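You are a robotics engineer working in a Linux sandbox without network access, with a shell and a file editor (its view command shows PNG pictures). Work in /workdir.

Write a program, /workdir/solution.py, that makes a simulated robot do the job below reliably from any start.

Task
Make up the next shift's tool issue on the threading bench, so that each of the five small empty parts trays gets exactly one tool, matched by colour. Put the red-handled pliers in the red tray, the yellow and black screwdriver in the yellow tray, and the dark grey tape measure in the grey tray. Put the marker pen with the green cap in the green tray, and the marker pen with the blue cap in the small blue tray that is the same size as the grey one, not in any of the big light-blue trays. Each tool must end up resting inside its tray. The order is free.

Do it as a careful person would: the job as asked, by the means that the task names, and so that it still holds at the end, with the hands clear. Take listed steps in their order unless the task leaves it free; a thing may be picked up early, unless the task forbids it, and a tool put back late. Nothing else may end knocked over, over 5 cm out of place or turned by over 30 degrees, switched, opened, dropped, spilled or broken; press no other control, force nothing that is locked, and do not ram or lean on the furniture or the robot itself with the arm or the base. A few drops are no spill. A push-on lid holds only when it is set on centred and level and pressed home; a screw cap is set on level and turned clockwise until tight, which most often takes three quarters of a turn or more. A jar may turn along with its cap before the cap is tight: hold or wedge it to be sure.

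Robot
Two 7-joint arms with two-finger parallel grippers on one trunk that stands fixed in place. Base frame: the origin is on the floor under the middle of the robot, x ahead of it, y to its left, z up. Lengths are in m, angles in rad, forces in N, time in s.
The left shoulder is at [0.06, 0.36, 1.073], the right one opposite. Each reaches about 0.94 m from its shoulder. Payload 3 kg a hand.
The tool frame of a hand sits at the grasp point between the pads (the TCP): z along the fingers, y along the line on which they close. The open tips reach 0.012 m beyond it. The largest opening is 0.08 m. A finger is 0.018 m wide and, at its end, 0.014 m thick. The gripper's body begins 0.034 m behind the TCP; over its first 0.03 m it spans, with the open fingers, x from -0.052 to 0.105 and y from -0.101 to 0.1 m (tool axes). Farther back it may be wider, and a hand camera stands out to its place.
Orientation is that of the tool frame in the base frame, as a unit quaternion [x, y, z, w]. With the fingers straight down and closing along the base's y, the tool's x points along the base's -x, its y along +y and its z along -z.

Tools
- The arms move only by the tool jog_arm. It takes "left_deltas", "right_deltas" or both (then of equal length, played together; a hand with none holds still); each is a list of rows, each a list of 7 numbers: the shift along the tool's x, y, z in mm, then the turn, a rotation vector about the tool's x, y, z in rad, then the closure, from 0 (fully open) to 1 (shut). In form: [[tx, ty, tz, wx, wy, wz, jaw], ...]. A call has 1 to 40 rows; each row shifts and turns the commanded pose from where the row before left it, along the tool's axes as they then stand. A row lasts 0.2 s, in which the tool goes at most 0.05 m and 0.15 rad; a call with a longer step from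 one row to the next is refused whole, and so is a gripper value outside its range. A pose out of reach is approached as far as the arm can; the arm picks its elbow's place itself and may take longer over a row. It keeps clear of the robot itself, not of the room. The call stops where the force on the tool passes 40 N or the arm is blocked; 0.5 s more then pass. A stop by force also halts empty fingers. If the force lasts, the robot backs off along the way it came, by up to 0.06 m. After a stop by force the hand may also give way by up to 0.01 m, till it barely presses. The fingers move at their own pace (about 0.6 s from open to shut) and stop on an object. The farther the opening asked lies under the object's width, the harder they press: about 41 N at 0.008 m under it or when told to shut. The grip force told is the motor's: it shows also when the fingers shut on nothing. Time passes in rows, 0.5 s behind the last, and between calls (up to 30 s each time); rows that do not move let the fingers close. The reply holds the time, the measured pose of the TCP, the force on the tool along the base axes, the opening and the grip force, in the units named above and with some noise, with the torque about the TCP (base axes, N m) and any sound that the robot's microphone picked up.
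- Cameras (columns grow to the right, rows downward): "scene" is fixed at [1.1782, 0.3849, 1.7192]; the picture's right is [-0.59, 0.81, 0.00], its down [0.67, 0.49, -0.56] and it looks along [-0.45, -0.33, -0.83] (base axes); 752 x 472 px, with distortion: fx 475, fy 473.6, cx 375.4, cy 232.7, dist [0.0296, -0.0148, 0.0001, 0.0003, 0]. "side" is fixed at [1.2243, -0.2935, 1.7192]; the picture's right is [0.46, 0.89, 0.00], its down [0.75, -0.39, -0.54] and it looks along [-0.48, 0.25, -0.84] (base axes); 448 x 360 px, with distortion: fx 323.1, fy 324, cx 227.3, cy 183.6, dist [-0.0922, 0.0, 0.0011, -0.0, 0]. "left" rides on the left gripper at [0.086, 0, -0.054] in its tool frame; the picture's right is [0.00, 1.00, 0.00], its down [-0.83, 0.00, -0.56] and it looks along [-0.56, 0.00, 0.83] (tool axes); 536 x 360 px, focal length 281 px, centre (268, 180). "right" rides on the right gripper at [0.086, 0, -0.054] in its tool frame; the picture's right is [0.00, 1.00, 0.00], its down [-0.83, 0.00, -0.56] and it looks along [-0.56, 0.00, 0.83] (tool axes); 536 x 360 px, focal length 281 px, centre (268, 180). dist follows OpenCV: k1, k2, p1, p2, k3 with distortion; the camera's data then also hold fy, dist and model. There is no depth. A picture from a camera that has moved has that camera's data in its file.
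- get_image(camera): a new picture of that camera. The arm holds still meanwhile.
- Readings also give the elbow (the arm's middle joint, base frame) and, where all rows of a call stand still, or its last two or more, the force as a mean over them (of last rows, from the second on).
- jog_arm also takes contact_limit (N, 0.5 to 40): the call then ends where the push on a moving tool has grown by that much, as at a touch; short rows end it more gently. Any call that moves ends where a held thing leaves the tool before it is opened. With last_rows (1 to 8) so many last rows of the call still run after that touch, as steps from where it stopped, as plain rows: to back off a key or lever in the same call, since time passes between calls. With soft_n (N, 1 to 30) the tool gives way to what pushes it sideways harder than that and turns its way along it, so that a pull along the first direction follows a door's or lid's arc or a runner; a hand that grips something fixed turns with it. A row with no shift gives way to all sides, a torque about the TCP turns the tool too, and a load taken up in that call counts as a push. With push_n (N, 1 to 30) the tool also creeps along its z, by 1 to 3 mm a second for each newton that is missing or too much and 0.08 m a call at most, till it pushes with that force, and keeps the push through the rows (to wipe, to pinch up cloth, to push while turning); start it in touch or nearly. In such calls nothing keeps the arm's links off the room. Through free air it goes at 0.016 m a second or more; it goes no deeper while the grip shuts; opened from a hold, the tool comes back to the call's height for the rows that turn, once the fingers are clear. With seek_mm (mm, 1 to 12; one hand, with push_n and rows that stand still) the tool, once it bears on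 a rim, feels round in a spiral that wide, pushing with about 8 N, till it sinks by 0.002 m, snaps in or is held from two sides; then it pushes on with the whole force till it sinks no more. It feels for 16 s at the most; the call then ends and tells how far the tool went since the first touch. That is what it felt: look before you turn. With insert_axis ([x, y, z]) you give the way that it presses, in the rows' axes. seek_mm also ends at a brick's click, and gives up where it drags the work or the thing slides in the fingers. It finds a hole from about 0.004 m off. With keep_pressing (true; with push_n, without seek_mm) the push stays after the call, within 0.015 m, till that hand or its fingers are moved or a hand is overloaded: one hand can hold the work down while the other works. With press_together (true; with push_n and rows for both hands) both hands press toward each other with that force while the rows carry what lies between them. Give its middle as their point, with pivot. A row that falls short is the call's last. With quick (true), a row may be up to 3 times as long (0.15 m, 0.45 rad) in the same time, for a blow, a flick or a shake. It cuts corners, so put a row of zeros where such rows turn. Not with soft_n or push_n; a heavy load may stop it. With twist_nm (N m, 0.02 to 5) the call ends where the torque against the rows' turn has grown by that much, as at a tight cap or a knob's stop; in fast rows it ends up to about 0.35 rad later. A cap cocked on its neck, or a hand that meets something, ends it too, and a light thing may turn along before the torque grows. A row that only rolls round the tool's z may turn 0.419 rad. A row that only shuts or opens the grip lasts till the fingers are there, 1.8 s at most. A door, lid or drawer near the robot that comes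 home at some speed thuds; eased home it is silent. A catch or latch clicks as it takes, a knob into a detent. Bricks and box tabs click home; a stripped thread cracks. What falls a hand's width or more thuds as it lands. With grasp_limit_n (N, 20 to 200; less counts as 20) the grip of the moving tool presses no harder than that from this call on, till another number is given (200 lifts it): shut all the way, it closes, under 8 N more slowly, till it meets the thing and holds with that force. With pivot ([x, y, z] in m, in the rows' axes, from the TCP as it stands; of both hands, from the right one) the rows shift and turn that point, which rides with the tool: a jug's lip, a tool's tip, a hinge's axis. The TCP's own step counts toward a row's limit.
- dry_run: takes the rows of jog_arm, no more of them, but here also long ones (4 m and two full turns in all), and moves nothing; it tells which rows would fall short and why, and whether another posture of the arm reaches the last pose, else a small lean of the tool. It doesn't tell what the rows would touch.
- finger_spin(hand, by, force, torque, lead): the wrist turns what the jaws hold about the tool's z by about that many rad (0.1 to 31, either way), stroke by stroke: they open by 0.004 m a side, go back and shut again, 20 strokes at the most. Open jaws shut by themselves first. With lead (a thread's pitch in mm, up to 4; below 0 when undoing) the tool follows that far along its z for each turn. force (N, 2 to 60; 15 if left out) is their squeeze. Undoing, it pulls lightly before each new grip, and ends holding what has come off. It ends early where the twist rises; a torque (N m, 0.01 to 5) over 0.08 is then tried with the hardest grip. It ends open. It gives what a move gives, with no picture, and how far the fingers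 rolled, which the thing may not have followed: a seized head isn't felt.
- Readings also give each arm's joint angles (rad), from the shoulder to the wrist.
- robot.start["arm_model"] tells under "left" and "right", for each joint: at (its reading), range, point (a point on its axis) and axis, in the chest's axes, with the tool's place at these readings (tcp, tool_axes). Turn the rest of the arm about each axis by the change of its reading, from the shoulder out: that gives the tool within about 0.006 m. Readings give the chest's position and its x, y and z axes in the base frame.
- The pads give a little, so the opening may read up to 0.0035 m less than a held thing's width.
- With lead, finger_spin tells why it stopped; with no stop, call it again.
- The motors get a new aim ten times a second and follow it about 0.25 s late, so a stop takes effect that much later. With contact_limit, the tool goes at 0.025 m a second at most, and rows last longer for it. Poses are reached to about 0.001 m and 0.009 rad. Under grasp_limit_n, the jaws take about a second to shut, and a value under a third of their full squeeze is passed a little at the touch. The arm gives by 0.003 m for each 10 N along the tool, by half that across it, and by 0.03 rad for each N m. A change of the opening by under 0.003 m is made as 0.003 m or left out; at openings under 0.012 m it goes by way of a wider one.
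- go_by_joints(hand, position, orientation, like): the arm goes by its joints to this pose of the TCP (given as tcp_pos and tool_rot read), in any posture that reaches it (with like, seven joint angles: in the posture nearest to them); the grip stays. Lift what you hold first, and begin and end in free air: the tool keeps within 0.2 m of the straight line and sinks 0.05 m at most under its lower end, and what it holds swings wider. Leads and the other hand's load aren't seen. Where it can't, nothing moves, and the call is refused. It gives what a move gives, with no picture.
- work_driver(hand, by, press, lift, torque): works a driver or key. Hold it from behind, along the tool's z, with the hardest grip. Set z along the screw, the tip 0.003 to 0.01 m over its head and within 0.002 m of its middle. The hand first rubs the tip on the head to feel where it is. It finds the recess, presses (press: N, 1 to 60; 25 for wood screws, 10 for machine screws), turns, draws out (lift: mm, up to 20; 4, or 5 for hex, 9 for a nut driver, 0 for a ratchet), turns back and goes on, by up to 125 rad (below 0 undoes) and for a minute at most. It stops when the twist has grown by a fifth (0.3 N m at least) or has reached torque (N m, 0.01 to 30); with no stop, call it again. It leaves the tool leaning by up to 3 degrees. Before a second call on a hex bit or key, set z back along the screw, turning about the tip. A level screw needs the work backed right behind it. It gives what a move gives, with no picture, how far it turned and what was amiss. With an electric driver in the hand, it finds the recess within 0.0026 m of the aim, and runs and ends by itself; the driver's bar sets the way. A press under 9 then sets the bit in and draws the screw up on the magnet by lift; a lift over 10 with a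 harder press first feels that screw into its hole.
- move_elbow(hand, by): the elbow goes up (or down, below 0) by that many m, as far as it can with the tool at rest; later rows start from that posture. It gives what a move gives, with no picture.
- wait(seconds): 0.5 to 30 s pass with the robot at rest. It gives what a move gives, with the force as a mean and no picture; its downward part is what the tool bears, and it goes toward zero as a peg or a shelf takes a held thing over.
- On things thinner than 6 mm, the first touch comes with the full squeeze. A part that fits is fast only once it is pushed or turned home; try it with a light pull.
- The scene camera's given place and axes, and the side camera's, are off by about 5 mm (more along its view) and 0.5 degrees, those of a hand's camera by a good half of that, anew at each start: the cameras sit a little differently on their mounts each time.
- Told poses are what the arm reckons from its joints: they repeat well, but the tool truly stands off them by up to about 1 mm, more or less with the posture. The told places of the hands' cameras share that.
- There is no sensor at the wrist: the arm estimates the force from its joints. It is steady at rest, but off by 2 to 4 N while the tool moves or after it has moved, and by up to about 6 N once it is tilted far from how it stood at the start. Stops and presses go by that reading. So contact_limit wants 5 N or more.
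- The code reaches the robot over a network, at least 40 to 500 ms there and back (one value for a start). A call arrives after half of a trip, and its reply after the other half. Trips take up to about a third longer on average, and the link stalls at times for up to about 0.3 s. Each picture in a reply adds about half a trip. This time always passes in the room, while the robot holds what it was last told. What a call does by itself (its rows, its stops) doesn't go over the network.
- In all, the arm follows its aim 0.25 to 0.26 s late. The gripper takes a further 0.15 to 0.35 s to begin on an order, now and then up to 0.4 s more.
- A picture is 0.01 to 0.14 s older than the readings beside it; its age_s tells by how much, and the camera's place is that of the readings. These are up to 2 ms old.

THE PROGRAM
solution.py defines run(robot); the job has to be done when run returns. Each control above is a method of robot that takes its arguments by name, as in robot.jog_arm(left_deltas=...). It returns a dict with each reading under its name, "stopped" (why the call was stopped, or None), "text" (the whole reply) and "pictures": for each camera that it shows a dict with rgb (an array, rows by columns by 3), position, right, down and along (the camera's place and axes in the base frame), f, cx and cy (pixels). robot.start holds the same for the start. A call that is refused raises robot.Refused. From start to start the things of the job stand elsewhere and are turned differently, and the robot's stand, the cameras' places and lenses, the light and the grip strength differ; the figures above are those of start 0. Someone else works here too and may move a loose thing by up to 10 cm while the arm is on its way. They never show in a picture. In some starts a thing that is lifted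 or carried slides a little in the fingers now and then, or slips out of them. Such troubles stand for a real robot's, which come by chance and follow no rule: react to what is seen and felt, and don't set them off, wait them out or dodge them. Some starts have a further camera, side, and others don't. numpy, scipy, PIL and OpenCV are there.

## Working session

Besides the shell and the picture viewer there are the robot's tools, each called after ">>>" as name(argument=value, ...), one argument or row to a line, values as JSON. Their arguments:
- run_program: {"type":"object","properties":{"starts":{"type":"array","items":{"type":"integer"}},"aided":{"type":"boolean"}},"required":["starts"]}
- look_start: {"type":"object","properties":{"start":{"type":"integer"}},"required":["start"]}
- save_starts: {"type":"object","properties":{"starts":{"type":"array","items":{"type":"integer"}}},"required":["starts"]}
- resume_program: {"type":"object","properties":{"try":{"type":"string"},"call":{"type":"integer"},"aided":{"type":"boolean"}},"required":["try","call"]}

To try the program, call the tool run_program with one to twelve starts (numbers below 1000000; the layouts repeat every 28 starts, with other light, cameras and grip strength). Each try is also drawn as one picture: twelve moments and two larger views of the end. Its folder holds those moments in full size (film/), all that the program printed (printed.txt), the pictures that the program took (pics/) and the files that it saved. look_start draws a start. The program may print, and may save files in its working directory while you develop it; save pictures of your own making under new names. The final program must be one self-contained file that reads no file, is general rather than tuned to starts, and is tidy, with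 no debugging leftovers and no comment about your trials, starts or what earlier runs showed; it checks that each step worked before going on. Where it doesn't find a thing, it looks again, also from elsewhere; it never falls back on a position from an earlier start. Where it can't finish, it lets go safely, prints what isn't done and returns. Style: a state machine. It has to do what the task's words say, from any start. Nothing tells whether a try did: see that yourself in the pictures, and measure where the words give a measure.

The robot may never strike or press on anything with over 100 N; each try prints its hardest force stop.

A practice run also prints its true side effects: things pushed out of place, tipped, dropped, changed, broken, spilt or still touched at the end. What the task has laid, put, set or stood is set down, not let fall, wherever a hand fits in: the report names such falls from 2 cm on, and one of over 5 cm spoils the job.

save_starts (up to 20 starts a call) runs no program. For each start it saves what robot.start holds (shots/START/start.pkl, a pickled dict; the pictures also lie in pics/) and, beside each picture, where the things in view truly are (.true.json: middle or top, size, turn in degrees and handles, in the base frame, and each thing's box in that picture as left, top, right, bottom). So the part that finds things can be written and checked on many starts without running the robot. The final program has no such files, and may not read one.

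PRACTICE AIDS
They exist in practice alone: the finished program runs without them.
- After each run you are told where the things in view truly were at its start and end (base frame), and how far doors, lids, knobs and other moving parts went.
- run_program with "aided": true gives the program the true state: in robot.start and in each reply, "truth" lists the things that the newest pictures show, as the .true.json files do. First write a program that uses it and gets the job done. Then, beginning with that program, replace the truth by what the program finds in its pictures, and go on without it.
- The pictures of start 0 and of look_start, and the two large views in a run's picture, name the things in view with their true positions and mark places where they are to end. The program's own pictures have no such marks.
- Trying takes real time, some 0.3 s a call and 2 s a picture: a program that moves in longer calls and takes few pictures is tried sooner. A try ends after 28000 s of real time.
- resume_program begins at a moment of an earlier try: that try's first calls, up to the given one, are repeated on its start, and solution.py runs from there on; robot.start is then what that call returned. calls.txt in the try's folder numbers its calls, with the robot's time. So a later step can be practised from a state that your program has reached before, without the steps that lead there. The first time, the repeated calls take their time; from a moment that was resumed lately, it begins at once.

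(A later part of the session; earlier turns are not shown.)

>>> run_program(
  starts=[1008,1009,1010,1011,1012,1013,1014,1015,1016,1017,1018,1019],
)

```text
start 1008: the program ran to its end; ended at 336 s after 140 calls; force stops 0; side effects: none; picture: runs/028_start1008/film.png
truly, at the start (base frame, m): pliers middle [0.763, -0.432, 0.758], turned 15.0 degrees; parts tray middle [0.88, -0.31, 0.77], turned 0.0 degrees; cross screwdriver middle [0.67, -0.215, 0.761], turned -25.0 degrees; parts tray middle [0.88, -0.16, 0.77], turned 0.0 degrees; marker pen middle [0.664, 0.032, 0.759], turned -74.0 degrees; parts tray middle [0.824, -0.007, 0.775], turned 177.0 degrees; tape measure middle [0.702, 0.204, 0.783], turned -29.0 degrees; parts tray middle [0.88, 0.16, 0.775], turned 0.0 degrees; marker pen middle [0.668, 0.429, 0.759], turned -96.0 degrees; parts tray middle [0.862, 0.403, 0.775], turned 174.0 degrees
truly, at the end (base frame, m): pliers middle [0.886, -0.305, 0.762], turned 1.0 degrees; parts tray middle [0.886, -0.297, 0.77], turned 0.0 degrees; cross screwdriver middle [0.88, -0.164, 0.765], turned -1.0 degrees; parts tray middle [0.88, -0.16, 0.77], turned 0.0 degrees; marker pen middle [0.812, -0.011, 0.763], turned -35.0 degrees; parts tray middle [0.824, -0.007, 0.775], turned 177.0 degrees; tape measure middle [0.845, 0.167, 0.787], turned 0.0 degrees; parts tray middle [0.88, 0.16, 0.775], turned 0.0 degrees; marker pen middle [0.854, 0.395, 0.763], turned 25.0 degrees; parts tray middle [0.862, 0.403, 0.775], turned 174.0 degrees
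Each tool rests in its tray.

start 1009: the program ran to its end; ended at 362 s after 153 calls; force stops 0; side effects: none; picture: runs/028_start1009/film.png
truly, at the start (base frame, m): pliers middle [0.673, -0.437, 0.758], turned -142.0 degrees; parts tray middle [0.854, -0.38, 0.77], turned -74.0 degrees; cross screwdriver middle [0.72, -0.124, 0.761], turned 92.0 degrees; parts tray middle [0.88, -0.16, 0.77], turned 0.0 degrees; marker pen middle [0.672, 0.031, 0.759], turned -173.0 degrees; parts tray middle [0.88, 0.0, 0.775], turned 0.0 degrees; tape measure middle [0.659, 0.163, 0.783], turned -58.0 degrees; parts tray middle [0.88, 0.16, 0.775], turned 0.0 degrees; marker pen middle [0.838, 0.496, 0.759], turned 12.0 degrees; parts tray middle [0.892, 0.351, 0.775], turned -19.0 degrees
truly, at the end (base frame, m): pliers middle [0.852, -0.386, 0.762], turned -53.0 degrees; parts tray middle [0.854, -0.38, 0.77], turned -74.0 degrees; cross screwdriver middle [0.879, -0.164, 0.765], turned -4.0 degrees; parts tray middle [0.88, -0.16, 0.77], turned 0.0 degrees; marker pen middle [0.86, 0.007, 0.762], turned -145.0 degrees; parts tray middle [0.88, 0.0, 0.775], turned 0.0 degrees; tape measure middle [0.84, 0.167, 0.787], turned 0.0 degrees; parts tray middle [0.88, 0.16, 0.775], turned 0.0 degrees; marker pen middle [0.817, 0.366, 0.763], turned -38.0 degrees; parts tray middle [0.824, 0.376, 0.775], turned -19.0 degrees
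Each tool rests in its tray.

start 1010: the program ran to its end; ended at 373 s after 149 calls; force stops 0; side effects: none; picture: runs/028_start1010/film.png
truly, at the start (base frame, m): pliers middle [0.652, -0.374, 0.758], turned 118.0 degrees; parts tray middle [0.862, -0.286, 0.77], turned 12.0 degrees; cross screwdriver middle [0.69, -0.201, 0.761], turned 74.0 degrees; parts tray middle [0.88, -0.11, 0.77], turned 0.0 degrees; marker pen middle [0.693, 0.073, 0.759], turned -61.0 degrees; parts tray middle [0.88, 0.05, 0.775], turned 0.0 degrees; tape measure middle [0.647, 0.254, 0.783], turned 45.0 degrees; parts tray middle [0.88, 0.21, 0.775], turned 0.0 degrees; marker pen middle [0.641, 0.589, 0.759], turned 72.0 degrees; parts tray middle [0.889, 0.412, 0.775], turned 54.0 degrees
truly, at the end (base frame, m): pliers middle [0.864, -0.277, 0.762], turned -168.0 degrees; parts tray middle [0.864, -0.286, 0.77], turned 12.0 degrees; cross screwdriver middle [0.878, -0.113, 0.765], turned -2.0 degrees; parts tray middle [0.88, -0.11, 0.77], turned 0.0 degrees; marker pen middle [0.877, 0.053, 0.763], turned -15.0 degrees; parts tray middle [0.88, 0.05, 0.775], turned 0.0 degrees; tape measure middle [0.848, 0.215, 0.787], turned 16.0 degrees; parts tray middle [0.88, 0.21, 0.775], turned 0.0 degrees; marker pen middle [0.891, 0.407, 0.763], turned 26.0 degrees; parts tray middle [0.889, 0.412, 0.775], turned 54.0 degrees; insulating sleeve middle [0.813, -0.7, 0.823], turned -151.0 degrees; insulating sleeve middle [0.868, -0.696, 0.823], turned 115.0 degrees
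Each tool rests in its tray.

start 1011: the program ran to its end; ended at 373 s after 153 calls; force stops 0; side effects: none; picture: runs/028_start1011/film.png
truly, at the start (base frame, m): pliers middle [0.806, -0.445, 0.758], turned -153.0 degrees; parts tray middle [0.88, -0.31, 0.77], turned 0.0 degrees; cross screwdriver middle [0.756, 0.039, 0.761], turned -90.0 degrees; parts tray middle [0.88, -0.16, 0.77], turned 0.0 degrees; marker pen middle [0.71, 0.115, 0.759], turned 80.0 degrees; parts tray middle [0.88, 0.0, 0.775], turned 0.0 degrees; tape measure middle [0.633, 0.222, 0.783], turned 118.0 degrees; parts tray middle [0.88, 0.16, 0.775], turned 0.0 degrees; marker pen middle [0.718, 0.278, 0.759], turned -104.0 degrees; parts tray middle [0.932, 0.359, 0.775], turned 77.0 degrees
truly, at the end (base frame, m): pliers middle [0.882, -0.303, 0.762], turned 180.0 degrees; parts tray middle [0.88, -0.31, 0.77], turned 0.0 degrees; cross screwdriver middle [0.878, -0.173, 0.765], turned -9.0 degrees; parts tray middle [0.88, -0.16, 0.77], turned 0.0 degrees; marker pen middle [0.871, 0.011, 0.763], turned -8.0 degrees; parts tray middle [0.882, 0.0, 0.775], turned 0.0 degrees; tape measure middle [0.85, 0.164, 0.787], turned -179.0 degrees; parts tray middle [0.88, 0.16, 0.775], turned 0.0 degrees; marker pen middle [0.933, 0.356, 0.763], turned 64.0 degrees; parts tray middle [0.932, 0.359, 0.775], turned 77.0 degrees
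Each tool rests in its tray.

start 1012: the program ran to its end; ended at 379 s after 137 calls; force stops 0; side effects: none; picture: runs/028_start1012/film.png
truly, at the start (base frame, m): pliers middle [0.632, -0.402, 0.758], turned 97.0 degrees; parts tray middle [0.825, -0.35, 0.77], turned -108.0 degrees; cross screwdriver middle [0.647, -0.152, 0.761], turned -114.0 degrees; parts tray middle [0.88, -0.16, 0.77], turned 0.0 degrees; marker pen middle [0.709, 0.021, 0.759], turned 109.0 degrees; parts tray middle [0.88, 0.0, 0.775], turned 0.0 degrees; tape measure middle [0.661, 0.203, 0.783], turned 126.0 degrees; parts tray middle [0.88, 0.16, 0.775], turned 0.0 degrees; marker pen middle [0.836, 0.507, 0.759], turned 64.0 degrees; parts tray middle [0.88, 0.32, 0.775], turned 0.0 degrees
truly, at the end (base frame, m): pliers middle [0.818, -0.348, 0.762], turned -107.0 degrees; parts tray middle [0.825, -0.35, 0.77], turned -108.0 degrees; cross screwdriver middle [0.879, -0.175, 0.765], turned -17.0 degrees; parts tray middle [0.88, -0.16, 0.77], turned 0.0 degrees; marker pen middle [0.873, 0.009, 0.763], turned 173.0 degrees; parts tray middle [0.88, 0.0, 0.775], turned 0.0 degrees; tape measure middle [0.842, 0.165, 0.787], turned -180.0 degrees; parts tray middle [0.88, 0.16, 0.775], turned 0.0 degrees; marker pen middle [0.873, 0.333, 0.763], turned -1.0 degrees; parts tray middle [0.88, 0.32, 0.775], turned 0.0 degrees
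Each tool rests in its tray.

start 1013: the program ran to its end; ended at 304 s after 141 calls; force stops 0; side effects: none; picture: runs/028_start1013/film.png
truly, at the start (base frame, m): pliers middle [0.652, -0.506, 0.758], turned -69.0 degrees; parts tray middle [0.85, -0.375, 0.77], turned -140.0 degrees; cross screwdriver middle [0.676, -0.116, 0.761], turned -144.0 degrees; parts tray middle [0.88, -0.11, 0.77], turned 0.0 degrees; marker pen middle [0.648, 0.086, 0.759], turned 61.0 degrees; parts tray middle [0.88, 0.05, 0.775], turned 0.0 degrees; tape measure middle [0.752, 0.398, 0.783], turned -95.0 degrees; parts tray middle [0.88, 0.21, 0.775], turned 0.0 degrees; marker pen middle [0.857, 0.489, 0.759], turned 175.0 degrees; parts tray middle [0.88, 0.37, 0.775], turned 0.0 degrees
truly, at the end (base frame, m): pliers middle [0.85, -0.372, 0.762], turned -140.0 degrees; parts tray middle [0.85, -0.375, 0.77], turned -140.0 degrees; cross screwdriver middle [0.878, -0.124, 0.765], turned -7.0 degrees; parts tray middle [0.88, -0.11, 0.77], turned 0.0 degrees; marker pen middle [0.876, 0.065, 0.763], turned -1.0 degrees; parts tray middle [0.88, 0.05, 0.775], turned 0.0 degrees; tape measure middle [0.832, 0.218, 0.787], turned -90.0 degrees; parts tray middle [0.88, 0.21, 0.775], turned 0.0 degrees; marker pen middle [0.88, 0.37, 0.763], turned -180.0 degrees; parts tray middle [0.88, 0.37, 0.775], turned 0.0 degrees; insulating sleeve middle [0.813, -0.7, 0.823], turned -151.0 degrees; insulating sleeve middle [0.868, -0.696, 0.823], turned 115.0 degrees
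Each tool rests in its tray.

start 1014: the program ran to its end; ended at 293 s after 126 calls; force stops 0; side effects: none; picture: runs/028_start1014/film.png
truly, at the start (base frame, m): pliers middle [0.658, -0.361, 0.758], turned -105.0 degrees; parts tray middle [0.898, -0.463, 0.77], turned -75.0 degrees; cross screwdriver middle [0.762, -0.355, 0.761], turned 75.0 degrees; parts tray middle [0.922, -0.246, 0.77], turned -169.0 degrees; marker pen middle [0.636, -0.038, 0.759], turned -85.0 degrees; parts tray middle [0.804, -0.054, 0.775], turned -179.0 degrees; tape measure middle [0.631, 0.117, 0.783], turned -109.0 degrees; parts tray middle [0.891, 0.115, 0.775], turned -179.0 degrees; marker pen middle [0.66, 0.469, 0.759], turned -41.0 degrees; parts tray middle [0.854, 0.347, 0.775], turned 108.0 degrees
truly, at the end (base frame, m): pliers middle [0.899, -0.469, 0.762], turned -54.0 degrees; parts tray middle [0.898, -0.463, 0.77], turned -75.0 degrees; cross screwdriver middle [0.92, -0.242, 0.765], turned 12.0 degrees; parts tray middle [0.922, -0.246, 0.77], turned -169.0 degrees; marker pen middle [0.803, -0.06, 0.763], turned -20.0 degrees; parts tray middle [0.804, -0.054, 0.775], turned -179.0 degrees; tape measure middle [0.856, 0.124, 0.787], turned 0.0 degrees; parts tray middle [0.891, 0.115, 0.775], turned -179.0 degrees; marker pen middle [0.835, 0.344, 0.763], turned -71.0 degrees; parts tray middle [0.854, 0.347, 0.775], turned 108.0 degrees
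Each tool rests in its tray.

start 1015: the program ran to its end; ended at 339 s after 139 calls; force stops 0; side effects: none; picture: runs/028_start1015/film.png
truly, at the start (base frame, m): pliers middle [0.681, -0.273, 0.758], turned -170.0 degrees; parts tray middle [0.906, -0.378, 0.77], turned 170.0 degrees; cross screwdriver middle [0.694, -0.089, 0.761], turned -40.0 degrees; parts tray middle [0.88, -0.11, 0.77], turned 0.0 degrees; marker pen middle [0.689, 0.203, 0.759], turned -17.0 degrees; parts tray middle [0.88, 0.05, 0.775], turned 0.0 degrees; tape measure middle [0.638, 0.094, 0.783], turned 141.0 degrees; parts tray middle [0.88, 0.21, 0.775], turned 0.0 degrees; marker pen middle [0.705, 0.31, 0.759], turned 140.0 degrees; parts tray middle [0.902, 0.431, 0.775], turned 99.0 degrees
truly, at the end (base frame, m): pliers middle [0.909, -0.37, 0.762], turned 171.0 degrees; parts tray middle [0.906, -0.378, 0.77], turned 170.0 degrees; cross screwdriver middle [0.875, -0.097, 0.765], turned 21.0 degrees; parts tray middle [0.88, -0.11, 0.77], turned 0.0 degrees; marker pen middle [0.867, 0.048, 0.763], turned -25.0 degrees; parts tray middle [0.88, 0.05, 0.775], turned 0.0 degrees; tape measure middle [0.842, 0.215, 0.787], turned -180.0 degrees; parts tray middle [0.88, 0.21, 0.775], turned 0.0 degrees; marker pen middle [0.89, 0.439, 0.763], turned 71.0 degrees; parts tray middle [0.902, 0.431, 0.775], turned 99.0 degrees; insulating sleeve middle [0.813, -0.7, 0.823], turned -151.0 degrees; insulating sleeve middle [0.868, -0.696, 0.823], turned 115.0 degrees
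Each tool rests in its tray.

start 1016: the program ran to its end; ended at 330 s after 141 calls; force stops 0; side effects: none; picture: runs/028_start1016/film.png
truly, at the start (base frame, m): pliers middle [0.674, -0.367, 0.758], turned -48.0 degrees; parts tray middle [0.881, -0.413, 0.77], turned -158.0 degrees; cross screwdriver middle [0.691, -0.127, 0.761], turned 75.0 degrees; parts tray middle [0.886, -0.203, 0.77], turned -38.0 degrees; marker pen middle [0.664, 0.128, 0.759], turned -43.0 degrees; parts tray middle [0.88, 0.0, 0.775], turned 0.0 degrees; tape measure middle [0.668, 0.245, 0.783], turned -83.0 degrees; parts tray middle [0.88, 0.16, 0.775], turned 0.0 degrees; marker pen middle [0.735, 0.377, 0.759], turned -99.0 degrees; parts tray middle [0.881, 0.377, 0.775], turned 109.0 degrees
truly, at the end (base frame, m): pliers middle [0.88, -0.407, 0.762], turned -158.0 degrees; parts tray middle [0.881, -0.413, 0.77], turned -158.0 degrees; cross screwdriver middle [0.892, -0.192, 0.765], turned -18.0 degrees; parts tray middle [0.886, -0.203, 0.77], turned -38.0 degrees; marker pen middle [0.873, 0.009, 0.763], turned -8.0 degrees; parts tray middle [0.88, 0.0, 0.775], turned 0.0 degrees; tape measure middle [0.847, 0.167, 0.787], turned 2.0 degrees; parts tray middle [0.88, 0.16, 0.775], turned 0.0 degrees; marker pen middle [0.862, 0.377, 0.763], turned -68.0 degrees; parts tray middle [0.881, 0.377, 0.775], turned 109.0 degrees
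Each tool rests in its tray.

start 1017: the program ran to its end; ended at 319 s after 125 calls; force stops 0; side effects: none; picture: runs/028_start1017/film.png
truly, at the start (base frame, m): pliers middle [0.711, -0.515, 0.758], turned 44.0 degrees; parts tray middle [0.908, -0.402, 0.77], turned -116.0 degrees; cross screwdriver middle [0.682, -0.206, 0.761], turned -18.0 degrees; parts tray middle [0.88, -0.16, 0.77], turned 0.0 degrees; marker pen middle [0.717, 0.198, 0.759], turned -100.0 degrees; parts tray middle [0.88, 0.0, 0.775], turned 0.0 degrees; tape measure middle [0.662, 0.172, 0.783], turned -85.0 degrees; parts tray middle [0.88, 0.16, 0.775], turned 0.0 degrees; marker pen middle [0.639, 0.421, 0.759], turned -71.0 degrees; parts tray middle [0.804, 0.397, 0.775], turned 77.0 degrees
truly, at the end (base frame, m): pliers middle [0.92, -0.408, 0.762], turned 41.0 degrees; parts tray middle [0.908, -0.402, 0.77], turned -116.0 degrees; cross screwdriver middle [0.878, -0.161, 0.765], turned 2.0 degrees; parts tray middle [0.88, -0.16, 0.77], turned 0.0 degrees; marker pen middle [0.868, 0.006, 0.762], turned -12.0 degrees; parts tray middle [0.88, 0.0, 0.775], turned 0.0 degrees; tape measure middle [0.847, 0.167, 0.787], turned -1.0 degrees; parts tray middle [0.88, 0.16, 0.775], turned 0.0 degrees; marker pen middle [0.8, 0.397, 0.763], turned -78.0 degrees; parts tray middle [0.804, 0.397, 0.775], turned 77.0 degrees
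Each tool rests in its tray.

start 1018: the program ran to its end; ended at 473 s after 177 calls; force stops 0; side effects: none; picture: runs/028_start1018/film.png
truly, at the start (base frame, m): pliers middle [0.656, -0.475, 0.758], turned 89.0 degrees; parts tray middle [0.838, -0.395, 0.77], turned -175.0 degrees; cross screwdriver middle [0.627, -0.279, 0.761], turned -88.0 degrees; parts tray middle [0.868, -0.178, 0.77], turned 159.0 degrees; marker pen middle [0.684, 0.014, 0.759], turned 59.0 degrees; parts tray middle [0.88, 0.0, 0.775], turned 0.0 degrees; tape measure middle [0.656, 0.224, 0.783], turned -3.0 degrees; parts tray middle [0.915, 0.154, 0.775], turned 179.0 degrees; marker pen middle [0.775, 0.469, 0.759], turned 177.0 degrees; parts tray middle [0.88, 0.32, 0.775], turned 0.0 degrees
truly, at the end (base frame, m): pliers middle [0.839, -0.387, 0.762], turned -176.0 degrees; parts tray middle [0.838, -0.395, 0.77], turned -175.0 degrees; cross screwdriver middle [0.862, -0.19, 0.765], turned -37.0 degrees; parts tray middle [0.868, -0.178, 0.77], turned 159.0 degrees; marker pen middle [0.873, 0.01, 0.763], turned -7.0 degrees; parts tray middle [0.88, 0.0, 0.775], turned 0.0 degrees; tape measure middle [0.879, 0.162, 0.787], turned -1.0 degrees; parts tray middle [0.915, 0.154, 0.775], turned 179.0 degrees; marker pen middle [0.874, 0.337, 0.763], turned 180.0 degrees; parts tray middle [0.88, 0.32, 0.775], turned 0.0 degrees
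Each tool rests in its tray.

start 1019: the program ran to its end; ended at 270 s after 125 calls; force stops 0; side effects: none; picture: runs/028_start1019/film.png
truly, at the start (base frame, m): pliers middle [0.667, -0.429, 0.758], turned -79.0 degrees; parts tray middle [0.91, -0.424, 0.77], turned 2.0 degrees; cross screwdriver middle [0.654, -0.185, 0.761], turned -128.0 degrees; parts tray middle [0.833, -0.253, 0.77], turned -5.0 degrees; marker pen middle [0.663, 0.004, 0.759], turned 5.0 degrees; parts tray middle [0.88, -0.05, 0.775], turned 0.0 degrees; tape measure middle [0.686, 0.078, 0.783], turned -106.0 degrees; parts tray middle [0.88, 0.11, 0.775], turned 0.0 degrees; marker pen middle [0.665, 0.237, 0.759], turned 119.0 degrees; parts tray middle [0.924, 0.28, 0.775], turned -5.0 degrees
truly, at the end (base frame, m): pliers middle [0.911, -0.418, 0.762], turned -178.0 degrees; parts tray middle [0.91, -0.424, 0.77], turned 2.0 degrees; cross screwdriver middle [0.834, -0.265, 0.765], turned -22.0 degrees; parts tray middle [0.833, -0.253, 0.77], turned -4.0 degrees; marker pen middle [0.872, -0.068, 0.763], turned 1.0 degrees; parts tray middle [0.88, -0.05, 0.775], turned 0.0 degrees; tape measure middle [0.843, 0.12, 0.787], turned -179.0 degrees; parts tray middle [0.88, 0.11, 0.775], turned 0.0 degrees; marker pen middle [0.917, 0.29, 0.763], turned 176.0 degrees; parts tray middle [0.924, 0.28, 0.775], turned -5.0 degrees
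Each tool rests in its tray.
```

```bash
cd /workdir; ls runs/028_start1008 runs/028_start1008/film; python -c "
from PIL import Image
import glob
for f in sorted(glob.glob('runs/028_start1008/film/*'))+['runs/028_start1008/film.png']: print(f,Image.open(f).size)"; cat dev/mont.py
```

```text
runs/028_start1008:
calls.txt
film
film.png
pics
printed.txt
solution.py

runs/028_start1008/film:
00_0s.png
01_19s.png
02_46s.png
03_64s.png
04_95s.png
05_118s.png
06_148s.png
07_175s.png
08_213s.png
09_255s.png
10_296s.png
11_336s.png
runs/028_start1008/film/00_0s.png (640, 400)
runs/028_start1008/film/01_19s.png (640, 400)
runs/028_start1008/film/02_46s.png (640, 400)
runs/028_start1008/film/03_64s.png (640, 400)
runs/028_start1008/film/04_95s.png (640, 400)
runs/028_start1008/film/05_118s.png (640, 400)
runs/028_start1008/film/06_148s.png (640, 400)
runs/028_start1008/film/07_175s.png (640, 400)
runs/028_start1008/film/08_213s.png (640, 400)
runs/028_start1008/film/09_255s.png (640, 400)
runs/028_start1008/film/10_296s.png (640, 400)
runs/028_start1008/film/11_336s.png (640, 400)
runs/028_start1008/film.png (1280, 1000)
import sys,cv2,numpy as np
out=sys.argv[1]; cols=int(sys.argv[2]); sc=float(sys.argv[3]); fs=sys.argv[4:]
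ims=[]
for f in fs:
    im=cv2.imread(f)
    if ims: im=cv2.resize(im,ims[0].shape[1::-1],interpolation=cv2.INTER_CUBIC if sc>=1 else cv2.INTER_AREA)
    else: im=cv2.resize(im,None,fx=sc,fy=sc,interpolation=cv2.INTER_CUBIC if sc>=1 else cv2.INTER_AREA)
    cv2.putText(im,f.split('/')[-1][:-4],(3,14),0,.5,(0,255,255),1); ims.append(im)
while len(ims)%cols: ims.append(ims[0]*0)
cv2.imwrite(out,np.vstack([np.hstack(ims[j:j+cols]) for j in range(0,len(ims),cols)]))
```

View /workdir/runs/028_start1008/film.png

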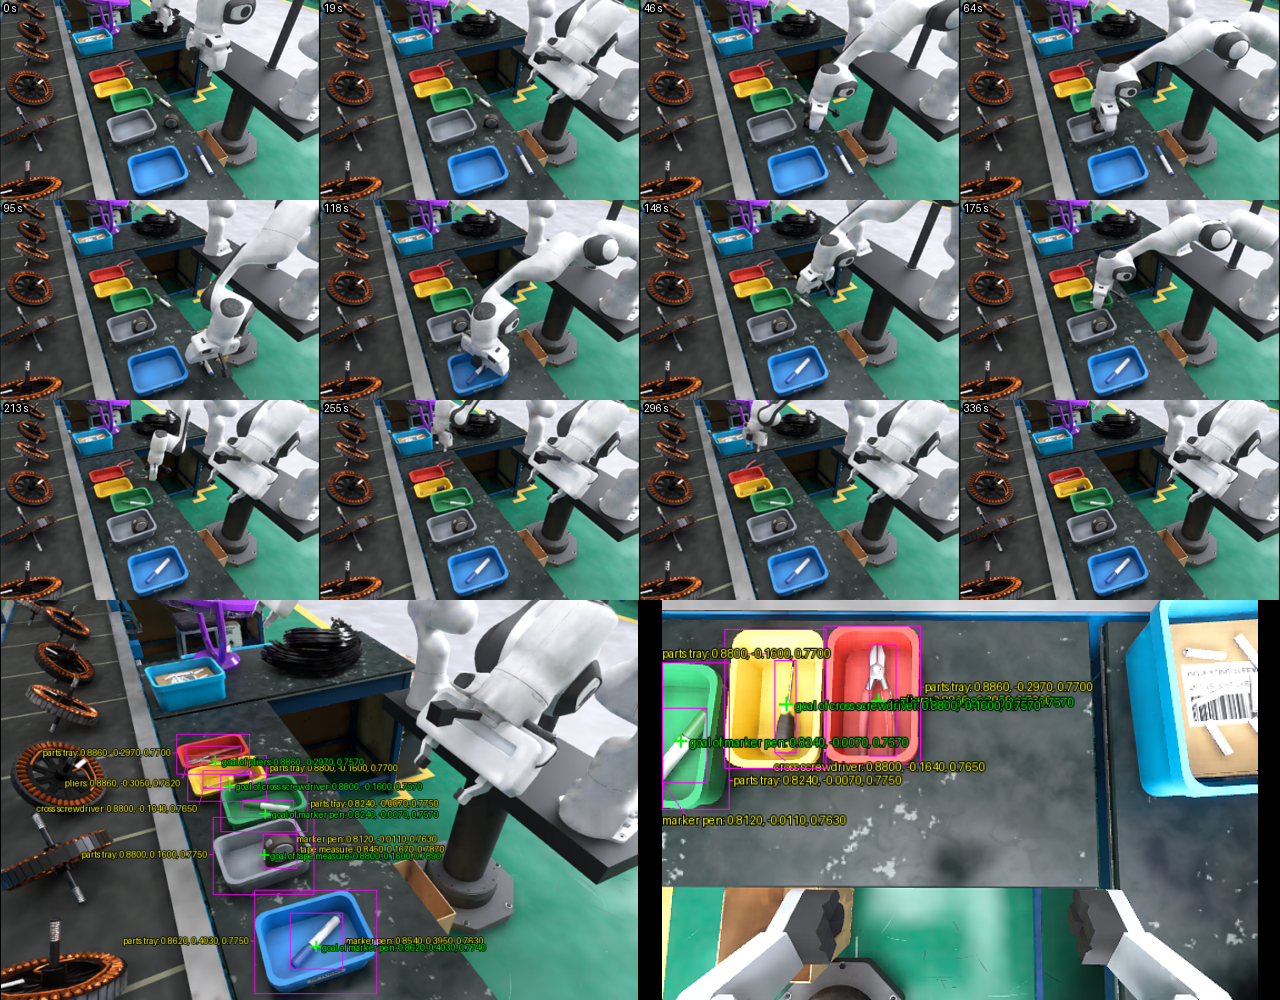

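```bash
cd /workdir; cat > dev/ends.py <<'EOF'
import sys,glob,cv2,numpy as np
ims=[]
for d in sorted(glob.glob('/workdir/runs/'+sys.argv[1])):
    row=[]
    for h in ('left','right'):
        f=sorted(glob.glob(f'{d}/pics/*{h}.png'))[-1]; im=cv2.imread(f)
        row.append(im[0:230,0:536] if False else im[0:220])
    im=np.hstack([row[0][:,110:],row[1][:,:-110]]); im=cv2.resize(im,None,fx=.78,fy=.78,interpolation=cv2.INTER_AREA)
    cv2.putText(im,d[-4:],(3,165),0,.6,(0,255,255),2); ims.append(im)
while len(ims)%2: ims.append(ims[0]*0)
cv2.imwrite('/workdir/v/a.png',np.vstack([np.hstack(ims[j:j+2]) for j in range(0,len(ims),2)]))
EOF
python dev/ends.py '028_*'
```

```text
(no output)
```

View /workdir/v/a.png

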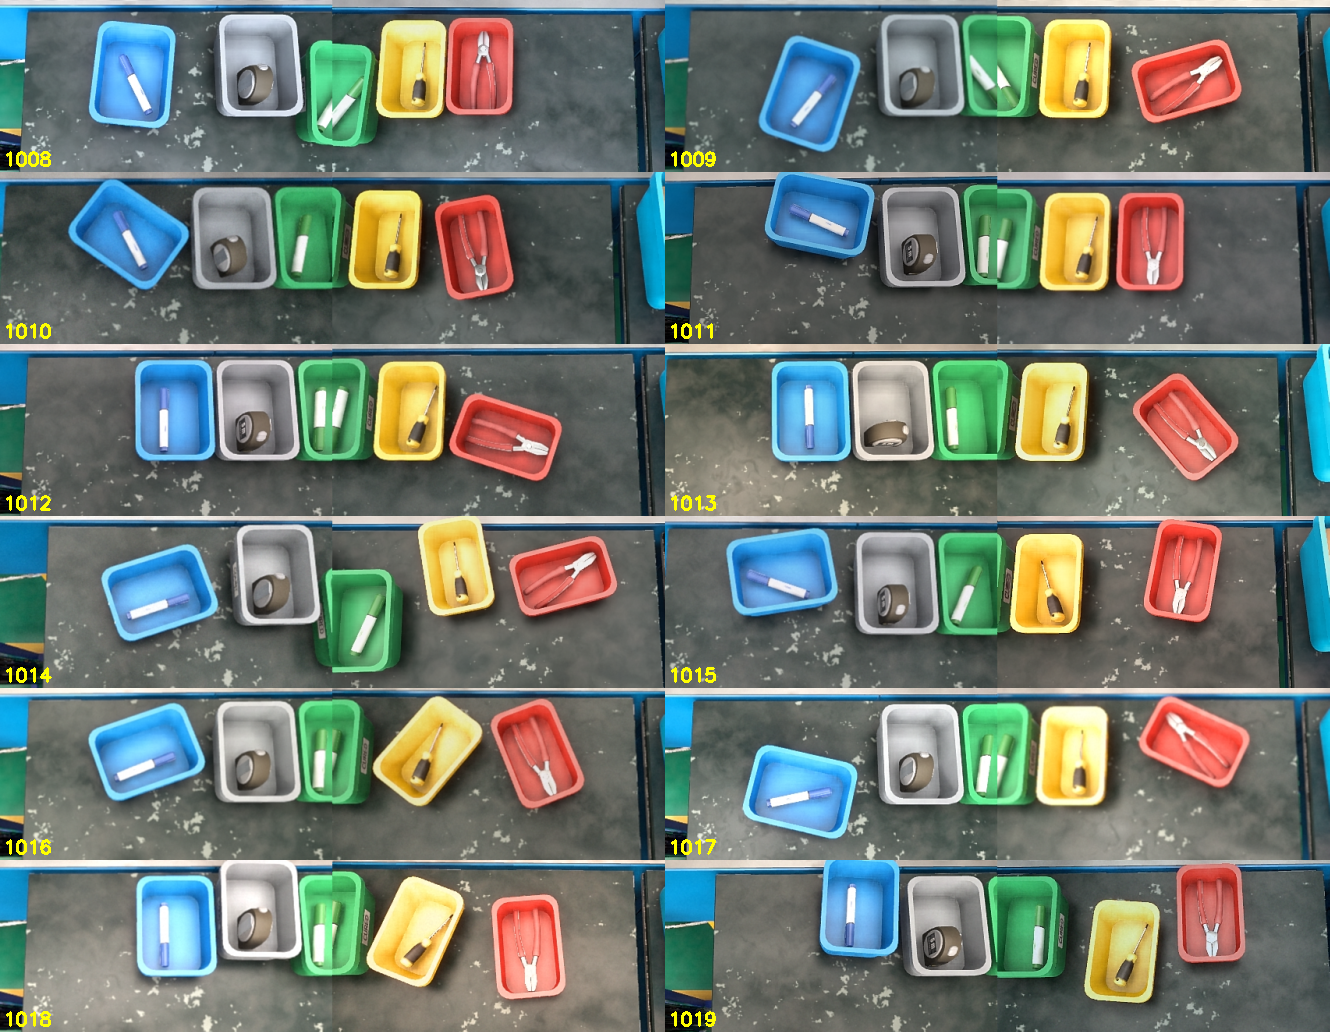

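>>> run_program(
  starts=[1020,1021,1022,1023,1024,1025,1026,1027,1028,1029,1030,1031],
)

```text
start 1020: the program ran to its end; ended at 341 s after 140 calls; force stops 0; side effects: none; picture: runs/029_start1020/film.png
truly, at the start (base frame, m): pliers middle [0.702, -0.385, 0.758], turned -54.0 degrees; parts tray middle [0.923, -0.39, 0.77], turned 166.0 degrees; cross screwdriver middle [0.67, -0.198, 0.761], turned 103.0 degrees; parts tray middle [0.88, -0.16, 0.77], turned 0.0 degrees; marker pen middle [0.672, -0.069, 0.759], turned -18.0 degrees; parts tray middle [0.88, 0.0, 0.775], turned 0.0 degrees; tape measure middle [0.712, 0.128, 0.783], turned -32.0 degrees; parts tray middle [0.88, 0.16, 0.775], turned 0.0 degrees; marker pen middle [0.739, 0.338, 0.759], turned -98.0 degrees; parts tray middle [0.918, 0.367, 0.775], turned -116.0 degrees
truly, at the end (base frame, m): pliers middle [0.926, -0.384, 0.762], turned 166.0 degrees; parts tray middle [0.923, -0.39, 0.77], turned 166.0 degrees; cross screwdriver middle [0.881, -0.167, 0.765], turned 0.0 degrees; parts tray middle [0.879, -0.163, 0.77], turned 2.0 degrees; marker pen middle [0.875, 0.001, 0.762], turned -16.0 degrees; parts tray middle [0.88, 0.0, 0.775], turned 0.0 degrees; tape measure middle [0.845, 0.166, 0.787], turned 0.0 degrees; parts tray middle [0.88, 0.16, 0.775], turned 0.0 degrees; marker pen middle [0.899, 0.368, 0.762], turned -115.0 degrees; parts tray middle [0.918, 0.367, 0.775], turned -116.0 degrees
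Each tool rests in its tray.

start 1021: the program ran to its end; ended at 306 s after 124 calls; force stops 0; side effects: none; picture: runs/029_start1021/film.png
truly, at the start (base frame, m): pliers middle [0.692, -0.291, 0.758], turned -90.0 degrees; parts tray middle [0.836, -0.375, 0.77], turned -84.0 degrees; cross screwdriver middle [0.681, -0.059, 0.761], turned 118.0 degrees; parts tray middle [0.91, -0.148, 0.77], turned 49.0 degrees; marker pen middle [0.674, 0.107, 0.759], turned 43.0 degrees; parts tray middle [0.88, 0.05, 0.775], turned 0.0 degrees; tape measure middle [0.669, 0.238, 0.783], turned -25.0 degrees; parts tray middle [0.88, 0.21, 0.775], turned 0.0 degrees; marker pen middle [0.803, 0.588, 0.759], turned -179.0 degrees; parts tray middle [0.769, 0.383, 0.775], turned 176.0 degrees
truly, at the end (base frame, m): pliers middle [0.831, -0.374, 0.762], turned -84.0 degrees; parts tray middle [0.836, -0.375, 0.77], turned -84.0 degrees; cross screwdriver middle [0.914, -0.155, 0.765], turned 39.0 degrees; parts tray middle [0.91, -0.148, 0.77], turned 49.0 degrees; marker pen middle [0.865, 0.046, 0.763], turned -32.0 degrees; parts tray middle [0.88, 0.05, 0.775], turned 0.0 degrees; tape measure middle [0.85, 0.215, 0.787], turned 0.0 degrees; parts tray middle [0.88, 0.21, 0.775], turned 0.0 degrees; marker pen middle [0.77, 0.387, 0.763], turned 146.0 degrees; parts tray middle [0.769, 0.383, 0.775], turned 176.0 degrees; insulating sleeve middle [0.813, -0.7, 0.823], turned -151.0 degrees; insulating sleeve middle [0.868, -0.696, 0.823], turned 115.0 degrees
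Each tool rests in its tray.

start 1022: the program ran to its end; ended at 314 s after 125 calls; force stops 0; side effects: none; picture: runs/029_start1022/film.png
truly, at the start (base frame, m): pliers middle [0.67, -0.444, 0.758], turned -59.0 degrees; parts tray middle [0.838, -0.348, 0.77], turned -111.0 degrees; cross screwdriver middle [0.626, -0.042, 0.761], turned 94.0 degrees; parts tray middle [0.88, -0.16, 0.77], turned 0.0 degrees; marker pen middle [0.705, -0.185, 0.759], turned 156.0 degrees; parts tray middle [0.88, 0.0, 0.775], turned 0.0 degrees; tape measure middle [0.66, 0.265, 0.783], turned 113.0 degrees; parts tray middle [0.88, 0.16, 0.775], turned 0.0 degrees; marker pen middle [0.836, 0.499, 0.759], turned 75.0 degrees; parts tray middle [0.88, 0.32, 0.775], turned 0.0 degrees
truly, at the end (base frame, m): pliers middle [0.832, -0.343, 0.762], turned -112.0 degrees; parts tray middle [0.838, -0.346, 0.77], turned -111.0 degrees; cross screwdriver middle [0.88, -0.145, 0.765], turned 17.0 degrees; parts tray middle [0.88, -0.16, 0.77], turned 0.0 degrees; marker pen middle [0.873, -0.002, 0.763], turned -166.0 degrees; parts tray middle [0.88, 0.0, 0.775], turned 0.0 degrees; tape measure middle [0.842, 0.166, 0.787], turned -180.0 degrees; parts tray middle [0.88, 0.16, 0.775], turned 0.0 degrees; marker pen middle [0.864, 0.318, 0.763], turned 40.0 degrees; parts tray middle [0.88, 0.32, 0.775], turned 0.0 degrees
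Each tool rests in its tray.

start 1023: the program ran to its end; ended at 289 s after 126 calls; force stops 0; side effects: none; picture: runs/029_start1023/film.png
truly, at the start (base frame, m): pliers middle [0.693, -0.422, 0.758], turned -62.0 degrees; parts tray middle [0.951, -0.388, 0.77], turned 105.0 degrees; cross screwdriver middle [0.687, -0.189, 0.761], turned -157.0 degrees; parts tray middle [0.88, -0.16, 0.77], turned 0.0 degrees; marker pen middle [0.703, -0.055, 0.759], turned 6.0 degrees; parts tray middle [0.88, 0.0, 0.775], turned 0.0 degrees; tape measure middle [0.664, 0.146, 0.783], turned -157.0 degrees; parts tray middle [0.88, 0.16, 0.775], turned 0.0 degrees; marker pen middle [0.722, 0.306, 0.759], turned -80.0 degrees; parts tray middle [0.894, 0.411, 0.775], turned 173.0 degrees
truly, at the end (base frame, m): pliers middle [0.954, -0.393, 0.762], turned -62.0 degrees; parts tray middle [0.952, -0.389, 0.77], turned 105.0 degrees; cross screwdriver middle [0.879, -0.178, 0.765], turned -16.0 degrees; parts tray middle [0.879, -0.161, 0.77], turned 1.0 degrees; marker pen middle [0.873, 0.0, 0.763], turned -18.0 degrees; parts tray middle [0.88, 0.0, 0.775], turned 0.0 degrees; tape measure middle [0.844, 0.167, 0.787], turned -179.0 degrees; parts tray middle [0.88, 0.16, 0.775], turned 0.0 degrees; marker pen middle [0.876, 0.411, 0.763], turned -148.0 degrees; parts tray middle [0.894, 0.411, 0.775], turned 173.0 degrees
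Each tool rests in its tray.

start 1024: the program ran to its end; ended at 358 s after 140 calls; force stops 0; side effects: none; picture: runs/029_start1024/film.png
truly, at the start (base frame, m): pliers middle [0.769, -0.497, 0.758], turned 138.0 degrees; parts tray middle [0.88, -0.31, 0.77], turned 0.0 degrees; cross screwdriver middle [0.641, -0.282, 0.761], turned -89.0 degrees; parts tray middle [0.88, -0.16, 0.77], turned 0.0 degrees; marker pen middle [0.642, -0.1, 0.759], turned 104.0 degrees; parts tray middle [0.88, 0.0, 0.775], turned 0.0 degrees; tape measure middle [0.651, 0.156, 0.783], turned -75.0 degrees; parts tray middle [0.88, 0.16, 0.775], turned 0.0 degrees; marker pen middle [0.749, 0.336, 0.759], turned 80.0 degrees; parts tray middle [0.88, 0.32, 0.775], turned 0.0 degrees
truly, at the end (base frame, m): pliers middle [0.882, -0.303, 0.762], turned 180.0 degrees; parts tray middle [0.88, -0.31, 0.77], turned 0.0 degrees; cross screwdriver middle [0.88, -0.175, 0.765], turned -22.0 degrees; parts tray middle [0.88, -0.16, 0.77], turned 0.0 degrees; marker pen middle [0.874, -0.009, 0.763], turned -172.0 degrees; parts tray middle [0.88, 0.0, 0.775], turned 0.0 degrees; tape measure middle [0.843, 0.167, 0.787], turned 0.0 degrees; parts tray middle [0.88, 0.16, 0.775], turned 0.0 degrees; marker pen middle [0.874, 0.33, 0.763], turned 25.0 degrees; parts tray middle [0.88, 0.32, 0.775], turned 0.0 degrees
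Each tool rests in its tray.

start 1025: the program ran to its end; ended at 328 s after 140 calls; force stops 0; side effects: none; picture: runs/029_start1025/film.png
truly, at the start (base frame, m): pliers middle [0.778, -0.409, 0.758], turned 3.0 degrees; parts tray middle [0.88, -0.26, 0.77], turned 0.0 degrees; cross screwdriver middle [0.697, -0.153, 0.761], turned -45.0 degrees; parts tray middle [0.937, -0.104, 0.77], turned -173.0 degrees; marker pen middle [0.742, 0.049, 0.759], turned -79.0 degrees; parts tray middle [0.88, 0.05, 0.775], turned 0.0 degrees; tape measure middle [0.637, 0.068, 0.783], turned -75.0 degrees; parts tray middle [0.88, 0.21, 0.775], turned 0.0 degrees; marker pen middle [0.771, 0.567, 0.759], turned -109.0 degrees; parts tray middle [0.919, 0.418, 0.775], turned -108.0 degrees
truly, at the end (base frame, m): pliers middle [0.881, -0.267, 0.762], turned 1.0 degrees; parts tray middle [0.88, -0.26, 0.77], turned 0.0 degrees; cross screwdriver middle [0.931, -0.101, 0.765], turned 11.0 degrees; parts tray middle [0.937, -0.104, 0.77], turned -173.0 degrees; marker pen middle [0.863, 0.046, 0.763], turned -30.0 degrees; parts tray middle [0.88, 0.05, 0.775], turned 0.0 degrees; tape measure middle [0.844, 0.213, 0.787], turned 0.0 degrees; parts tray middle [0.88, 0.21, 0.775], turned 0.0 degrees; marker pen middle [0.916, 0.398, 0.763], turned -146.0 degrees; parts tray middle [0.919, 0.418, 0.775], turned -108.0 degrees; insulating sleeve middle [0.813, -0.7, 0.823], turned -151.0 degrees; insulating sleeve middle [0.868, -0.696, 0.823], turned 115.0 degrees
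Each tool rests in its tray.

start 1026: the program ran to its end; ended at 301 s after 124 calls; force stops 0; side effects: none; picture: runs/029_start1026/film.png
truly, at the start (base frame, m): pliers middle [0.792, -0.498, 0.758], turned -179.0 degrees; parts tray middle [0.9, -0.299, 0.77], turned -138.0 degrees; cross screwdriver middle [0.679, -0.123, 0.761], turned 7.0 degrees; parts tray middle [0.88, -0.11, 0.77], turned 0.0 degrees; marker pen middle [0.736, 0.015, 0.759], turned 90.0 degrees; parts tray middle [0.88, 0.05, 0.775], turned 0.0 degrees; tape measure middle [0.71, 0.247, 0.783], turned -103.0 degrees; parts tray middle [0.88, 0.21, 0.775], turned 0.0 degrees; marker pen middle [0.672, 0.366, 0.759], turned -122.0 degrees; parts tray middle [0.839, 0.482, 0.775], turned -69.0 degrees
truly, at the end (base frame, m): pliers middle [0.899, -0.296, 0.762], turned -137.0 degrees; parts tray middle [0.9, -0.299, 0.77], turned -138.0 degrees; cross screwdriver middle [0.88, -0.125, 0.765], turned -9.0 degrees; parts tray middle [0.88, -0.11, 0.77], turned 0.0 degrees; marker pen middle [0.871, 0.067, 0.763], turned 0.0 degrees; parts tray middle [0.88, 0.05, 0.775], turned 0.0 degrees; tape measure middle [0.847, 0.213, 0.787], turned -163.0 degrees; parts tray middle [0.88, 0.21, 0.775], turned 0.0 degrees; marker pen middle [0.823, 0.478, 0.763], turned -88.0 degrees; parts tray middle [0.839, 0.482, 0.775], turned -69.0 degrees; insulating sleeve middle [0.813, -0.7, 0.823], turned -151.0 degrees; insulating sleeve middle [0.868, -0.696, 0.823], turned 115.0 degrees
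Each tool rests in its tray.

start 1027: the program ran to its end; ended at 494 s after 186 calls; force stops 0; side effects: none; picture: runs/029_start1027/film.png
truly, at the start (base frame, m): pliers middle [0.709, -0.483, 0.758], turned 100.0 degrees; parts tray middle [0.933, -0.422, 0.77], turned -4.0 degrees; cross screwdriver middle [0.653, -0.223, 0.761], turned -111.0 degrees; parts tray middle [0.88, -0.21, 0.77], turned 0.0 degrees; marker pen middle [0.67, 0.005, 0.759], turned -101.0 degrees; parts tray middle [0.88, -0.05, 0.775], turned 0.0 degrees; tape measure middle [0.747, 0.093, 0.783], turned -101.0 degrees; parts tray middle [0.88, 0.11, 0.775], turned 0.0 degrees; marker pen middle [0.859, 0.435, 0.759], turned 31.0 degrees; parts tray middle [0.88, 0.27, 0.775], turned 0.0 degrees
truly, at the end (base frame, m): pliers middle [0.936, -0.409, 0.762], turned 155.0 degrees; parts tray middle [0.933, -0.422, 0.77], turned -4.0 degrees; cross screwdriver middle [0.876, -0.222, 0.765], turned -20.0 degrees; parts tray middle [0.88, -0.21, 0.77], turned 0.0 degrees; marker pen middle [0.87, -0.052, 0.763], turned -167.0 degrees; parts tray middle [0.88, -0.05, 0.775], turned 0.0 degrees; tape measure middle [0.848, 0.119, 0.787], turned 2.0 degrees; parts tray middle [0.88, 0.11, 0.775], turned 0.0 degrees; marker pen middle [0.861, 0.274, 0.764], turned -39.0 degrees; parts tray middle [0.88, 0.27, 0.775], turned 0.0 degrees
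Each tool rests in its tray.

start 1028: the program ran to its end; ended at 317 s after 125 calls; force stops 0; side effects: none; picture: runs/029_start1028/film.png
truly, at the start (base frame, m): pliers middle [0.722, -0.477, 0.758], turned -13.0 degrees; parts tray middle [0.737, -0.314, 0.77], turned 43.0 degrees; cross screwdriver middle [0.709, -0.118, 0.761], turned -48.0 degrees; parts tray middle [0.88, -0.11, 0.77], turned 0.0 degrees; marker pen middle [0.659, 0.029, 0.759], turned 85.0 degrees; parts tray middle [0.88, 0.05, 0.775], turned 0.0 degrees; tape measure middle [0.709, 0.192, 0.783], turned 154.0 degrees; parts tray middle [0.88, 0.21, 0.775], turned 0.0 degrees; marker pen middle [0.731, 0.565, 0.759], turned -21.0 degrees; parts tray middle [0.904, 0.413, 0.775], turned -158.0 degrees
truly, at the end (base frame, m): pliers middle [0.734, -0.305, 0.762], turned -137.0 degrees; parts tray middle [0.739, -0.313, 0.77], turned 43.0 degrees; cross screwdriver middle [0.882, -0.124, 0.765], turned -12.0 degrees; parts tray middle [0.88, -0.11, 0.77], turned 0.0 degrees; marker pen middle [0.871, 0.07, 0.763], turned 0.0 degrees; parts tray middle [0.88, 0.05, 0.775], turned 0.0 degrees; tape measure middle [0.848, 0.214, 0.787], turned -180.0 degrees; parts tray middle [0.88, 0.21, 0.775], turned 0.0 degrees; marker pen middle [0.894, 0.403, 0.763], turned -11.0 degrees; parts tray middle [0.904, 0.413, 0.775], turned -158.0 degrees; insulating sleeve middle [0.813, -0.7, 0.823], turned -151.0 degrees; insulating sleeve middle [0.868, -0.696, 0.823], turned 115.0 degrees
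Each tool rests in its tray.

start 1029: the program ran to its end; ended at 527 s after 220 calls; force stops 0; side effects: none; picture: runs/029_start1029/film.png
truly, at the start (base frame, m): pliers middle [0.717, -0.551, 0.758], turned 83.0 degrees; parts tray middle [0.825, -0.342, 0.77], turned -19.0 degrees; cross screwdriver middle [0.64, -0.278, 0.761], turned 74.0 degrees; parts tray middle [0.88, -0.16, 0.77], turned 0.0 degrees; marker pen middle [0.751, -0.115, 0.759], turned 83.0 degrees; parts tray middle [0.835, 0.068, 0.775], turned 175.0 degrees; tape measure middle [0.634, 0.188, 0.783], turned 74.0 degrees; parts tray middle [0.87, 0.233, 0.775], turned 2.0 degrees; marker pen middle [0.697, 0.505, 0.759], turned 87.0 degrees; parts tray middle [0.912, 0.413, 0.775], turned 164.0 degrees
truly, at the end (base frame, m): pliers middle [0.829, -0.336, 0.762], turned 161.0 degrees; parts tray middle [0.825, -0.342, 0.77], turned -19.0 degrees; cross screwdriver middle [0.882, -0.152, 0.765], turned 10.0 degrees; parts tray middle [0.88, -0.16, 0.77], turned 0.0 degrees; marker pen middle [0.83, 0.066, 0.763], turned 148.0 degrees; parts tray middle [0.835, 0.069, 0.775], turned 174.0 degrees; tape measure middle [0.838, 0.235, 0.787], turned 20.0 degrees; parts tray middle [0.87, 0.233, 0.775], turned 2.0 degrees; marker pen middle [0.892, 0.411, 0.764], turned 22.0 degrees; parts tray middle [0.912, 0.413, 0.775], turned 164.0 degrees
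Each tool rests in its tray.

start 1030: the program ran to its end; ended at 397 s after 139 calls; force stops 0; side effects: none; picture: runs/029_start1030/film.png
truly, at the start (base frame, m): pliers middle [0.801, -0.589, 0.758], turned 50.0 degrees; parts tray middle [0.813, -0.378, 0.77], turned 15.0 degrees; cross screwdriver middle [0.657, -0.114, 0.761], turned 75.0 degrees; parts tray middle [0.826, -0.206, 0.77], turned 1.0 degrees; marker pen middle [0.735, -0.035, 0.759], turned -79.0 degrees; parts tray middle [0.88, -0.05, 0.775], turned 0.0 degrees; tape measure middle [0.708, 0.093, 0.783], turned 92.0 degrees; parts tray middle [0.88, 0.11, 0.775], turned 0.0 degrees; marker pen middle [0.719, 0.443, 0.759], turned -65.0 degrees; parts tray middle [0.895, 0.312, 0.775], turned -85.0 degrees
truly, at the end (base frame, m): pliers middle [0.813, -0.37, 0.762], turned -165.0 degrees; parts tray middle [0.814, -0.378, 0.77], turned 15.0 degrees; cross screwdriver middle [0.825, -0.194, 0.765], turned 22.0 degrees; parts tray middle [0.826, -0.206, 0.77], turned 1.0 degrees; marker pen middle [0.869, -0.07, 0.763], turned 3.0 degrees; parts tray middle [0.88, -0.05, 0.775], turned 0.0 degrees; tape measure middle [0.844, 0.118, 0.787], turned -179.0 degrees; parts tray middle [0.88, 0.11, 0.775], turned 0.0 degrees; marker pen middle [0.895, 0.336, 0.764], turned -43.0 degrees; parts tray middle [0.895, 0.312, 0.775], turned -85.0 degrees
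Each tool rests in its tray.

start 1031: the program ran to its end; ended at 299 s after 125 calls; force stops 0; side effects: none; picture: runs/029_start1031/film.png
truly, at the start (base frame, m): pliers middle [0.676, -0.324, 0.758], turned -119.0 degrees; parts tray middle [0.865, -0.374, 0.77], turned -144.0 degrees; cross screwdriver middle [0.671, -0.189, 0.761], turned 171.0 degrees; parts tray middle [0.88, -0.11, 0.77], turned 0.0 degrees; marker pen middle [0.634, -0.056, 0.759], turned 102.0 degrees; parts tray middle [0.88, 0.05, 0.775], turned 0.0 degrees; tape measure middle [0.657, 0.113, 0.783], turned -90.0 degrees; parts tray middle [0.862, 0.214, 0.775], turned 173.0 degrees; marker pen middle [0.666, 0.586, 0.759], turned -150.0 degrees; parts tray middle [0.855, 0.485, 0.775], turned 93.0 degrees
truly, at the end (base frame, m): pliers middle [0.861, -0.366, 0.762], turned -144.0 degrees; parts tray middle [0.865, -0.374, 0.77], turned -144.0 degrees; cross screwdriver middle [0.875, -0.097, 0.765], turned 21.0 degrees; parts tray middle [0.88, -0.11, 0.77], turned 0.0 degrees; marker pen middle [0.869, 0.047, 0.763], turned 153.0 degrees; parts tray middle [0.88, 0.05, 0.775], turned 0.0 degrees; tape measure middle [0.822, 0.22, 0.787], turned -96.0 degrees; parts tray middle [0.862, 0.214, 0.775], turned 173.0 degrees; marker pen middle [0.841, 0.478, 0.763], turned -111.0 degrees; parts tray middle [0.855, 0.485, 0.775], turned 93.0 degrees; insulating sleeve middle [0.813, -0.7, 0.823], turned -151.0 degrees; insulating sleeve middle [0.868, -0.696, 0.823], turned 115.0 degrees
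Each tool rests in its tray.
```

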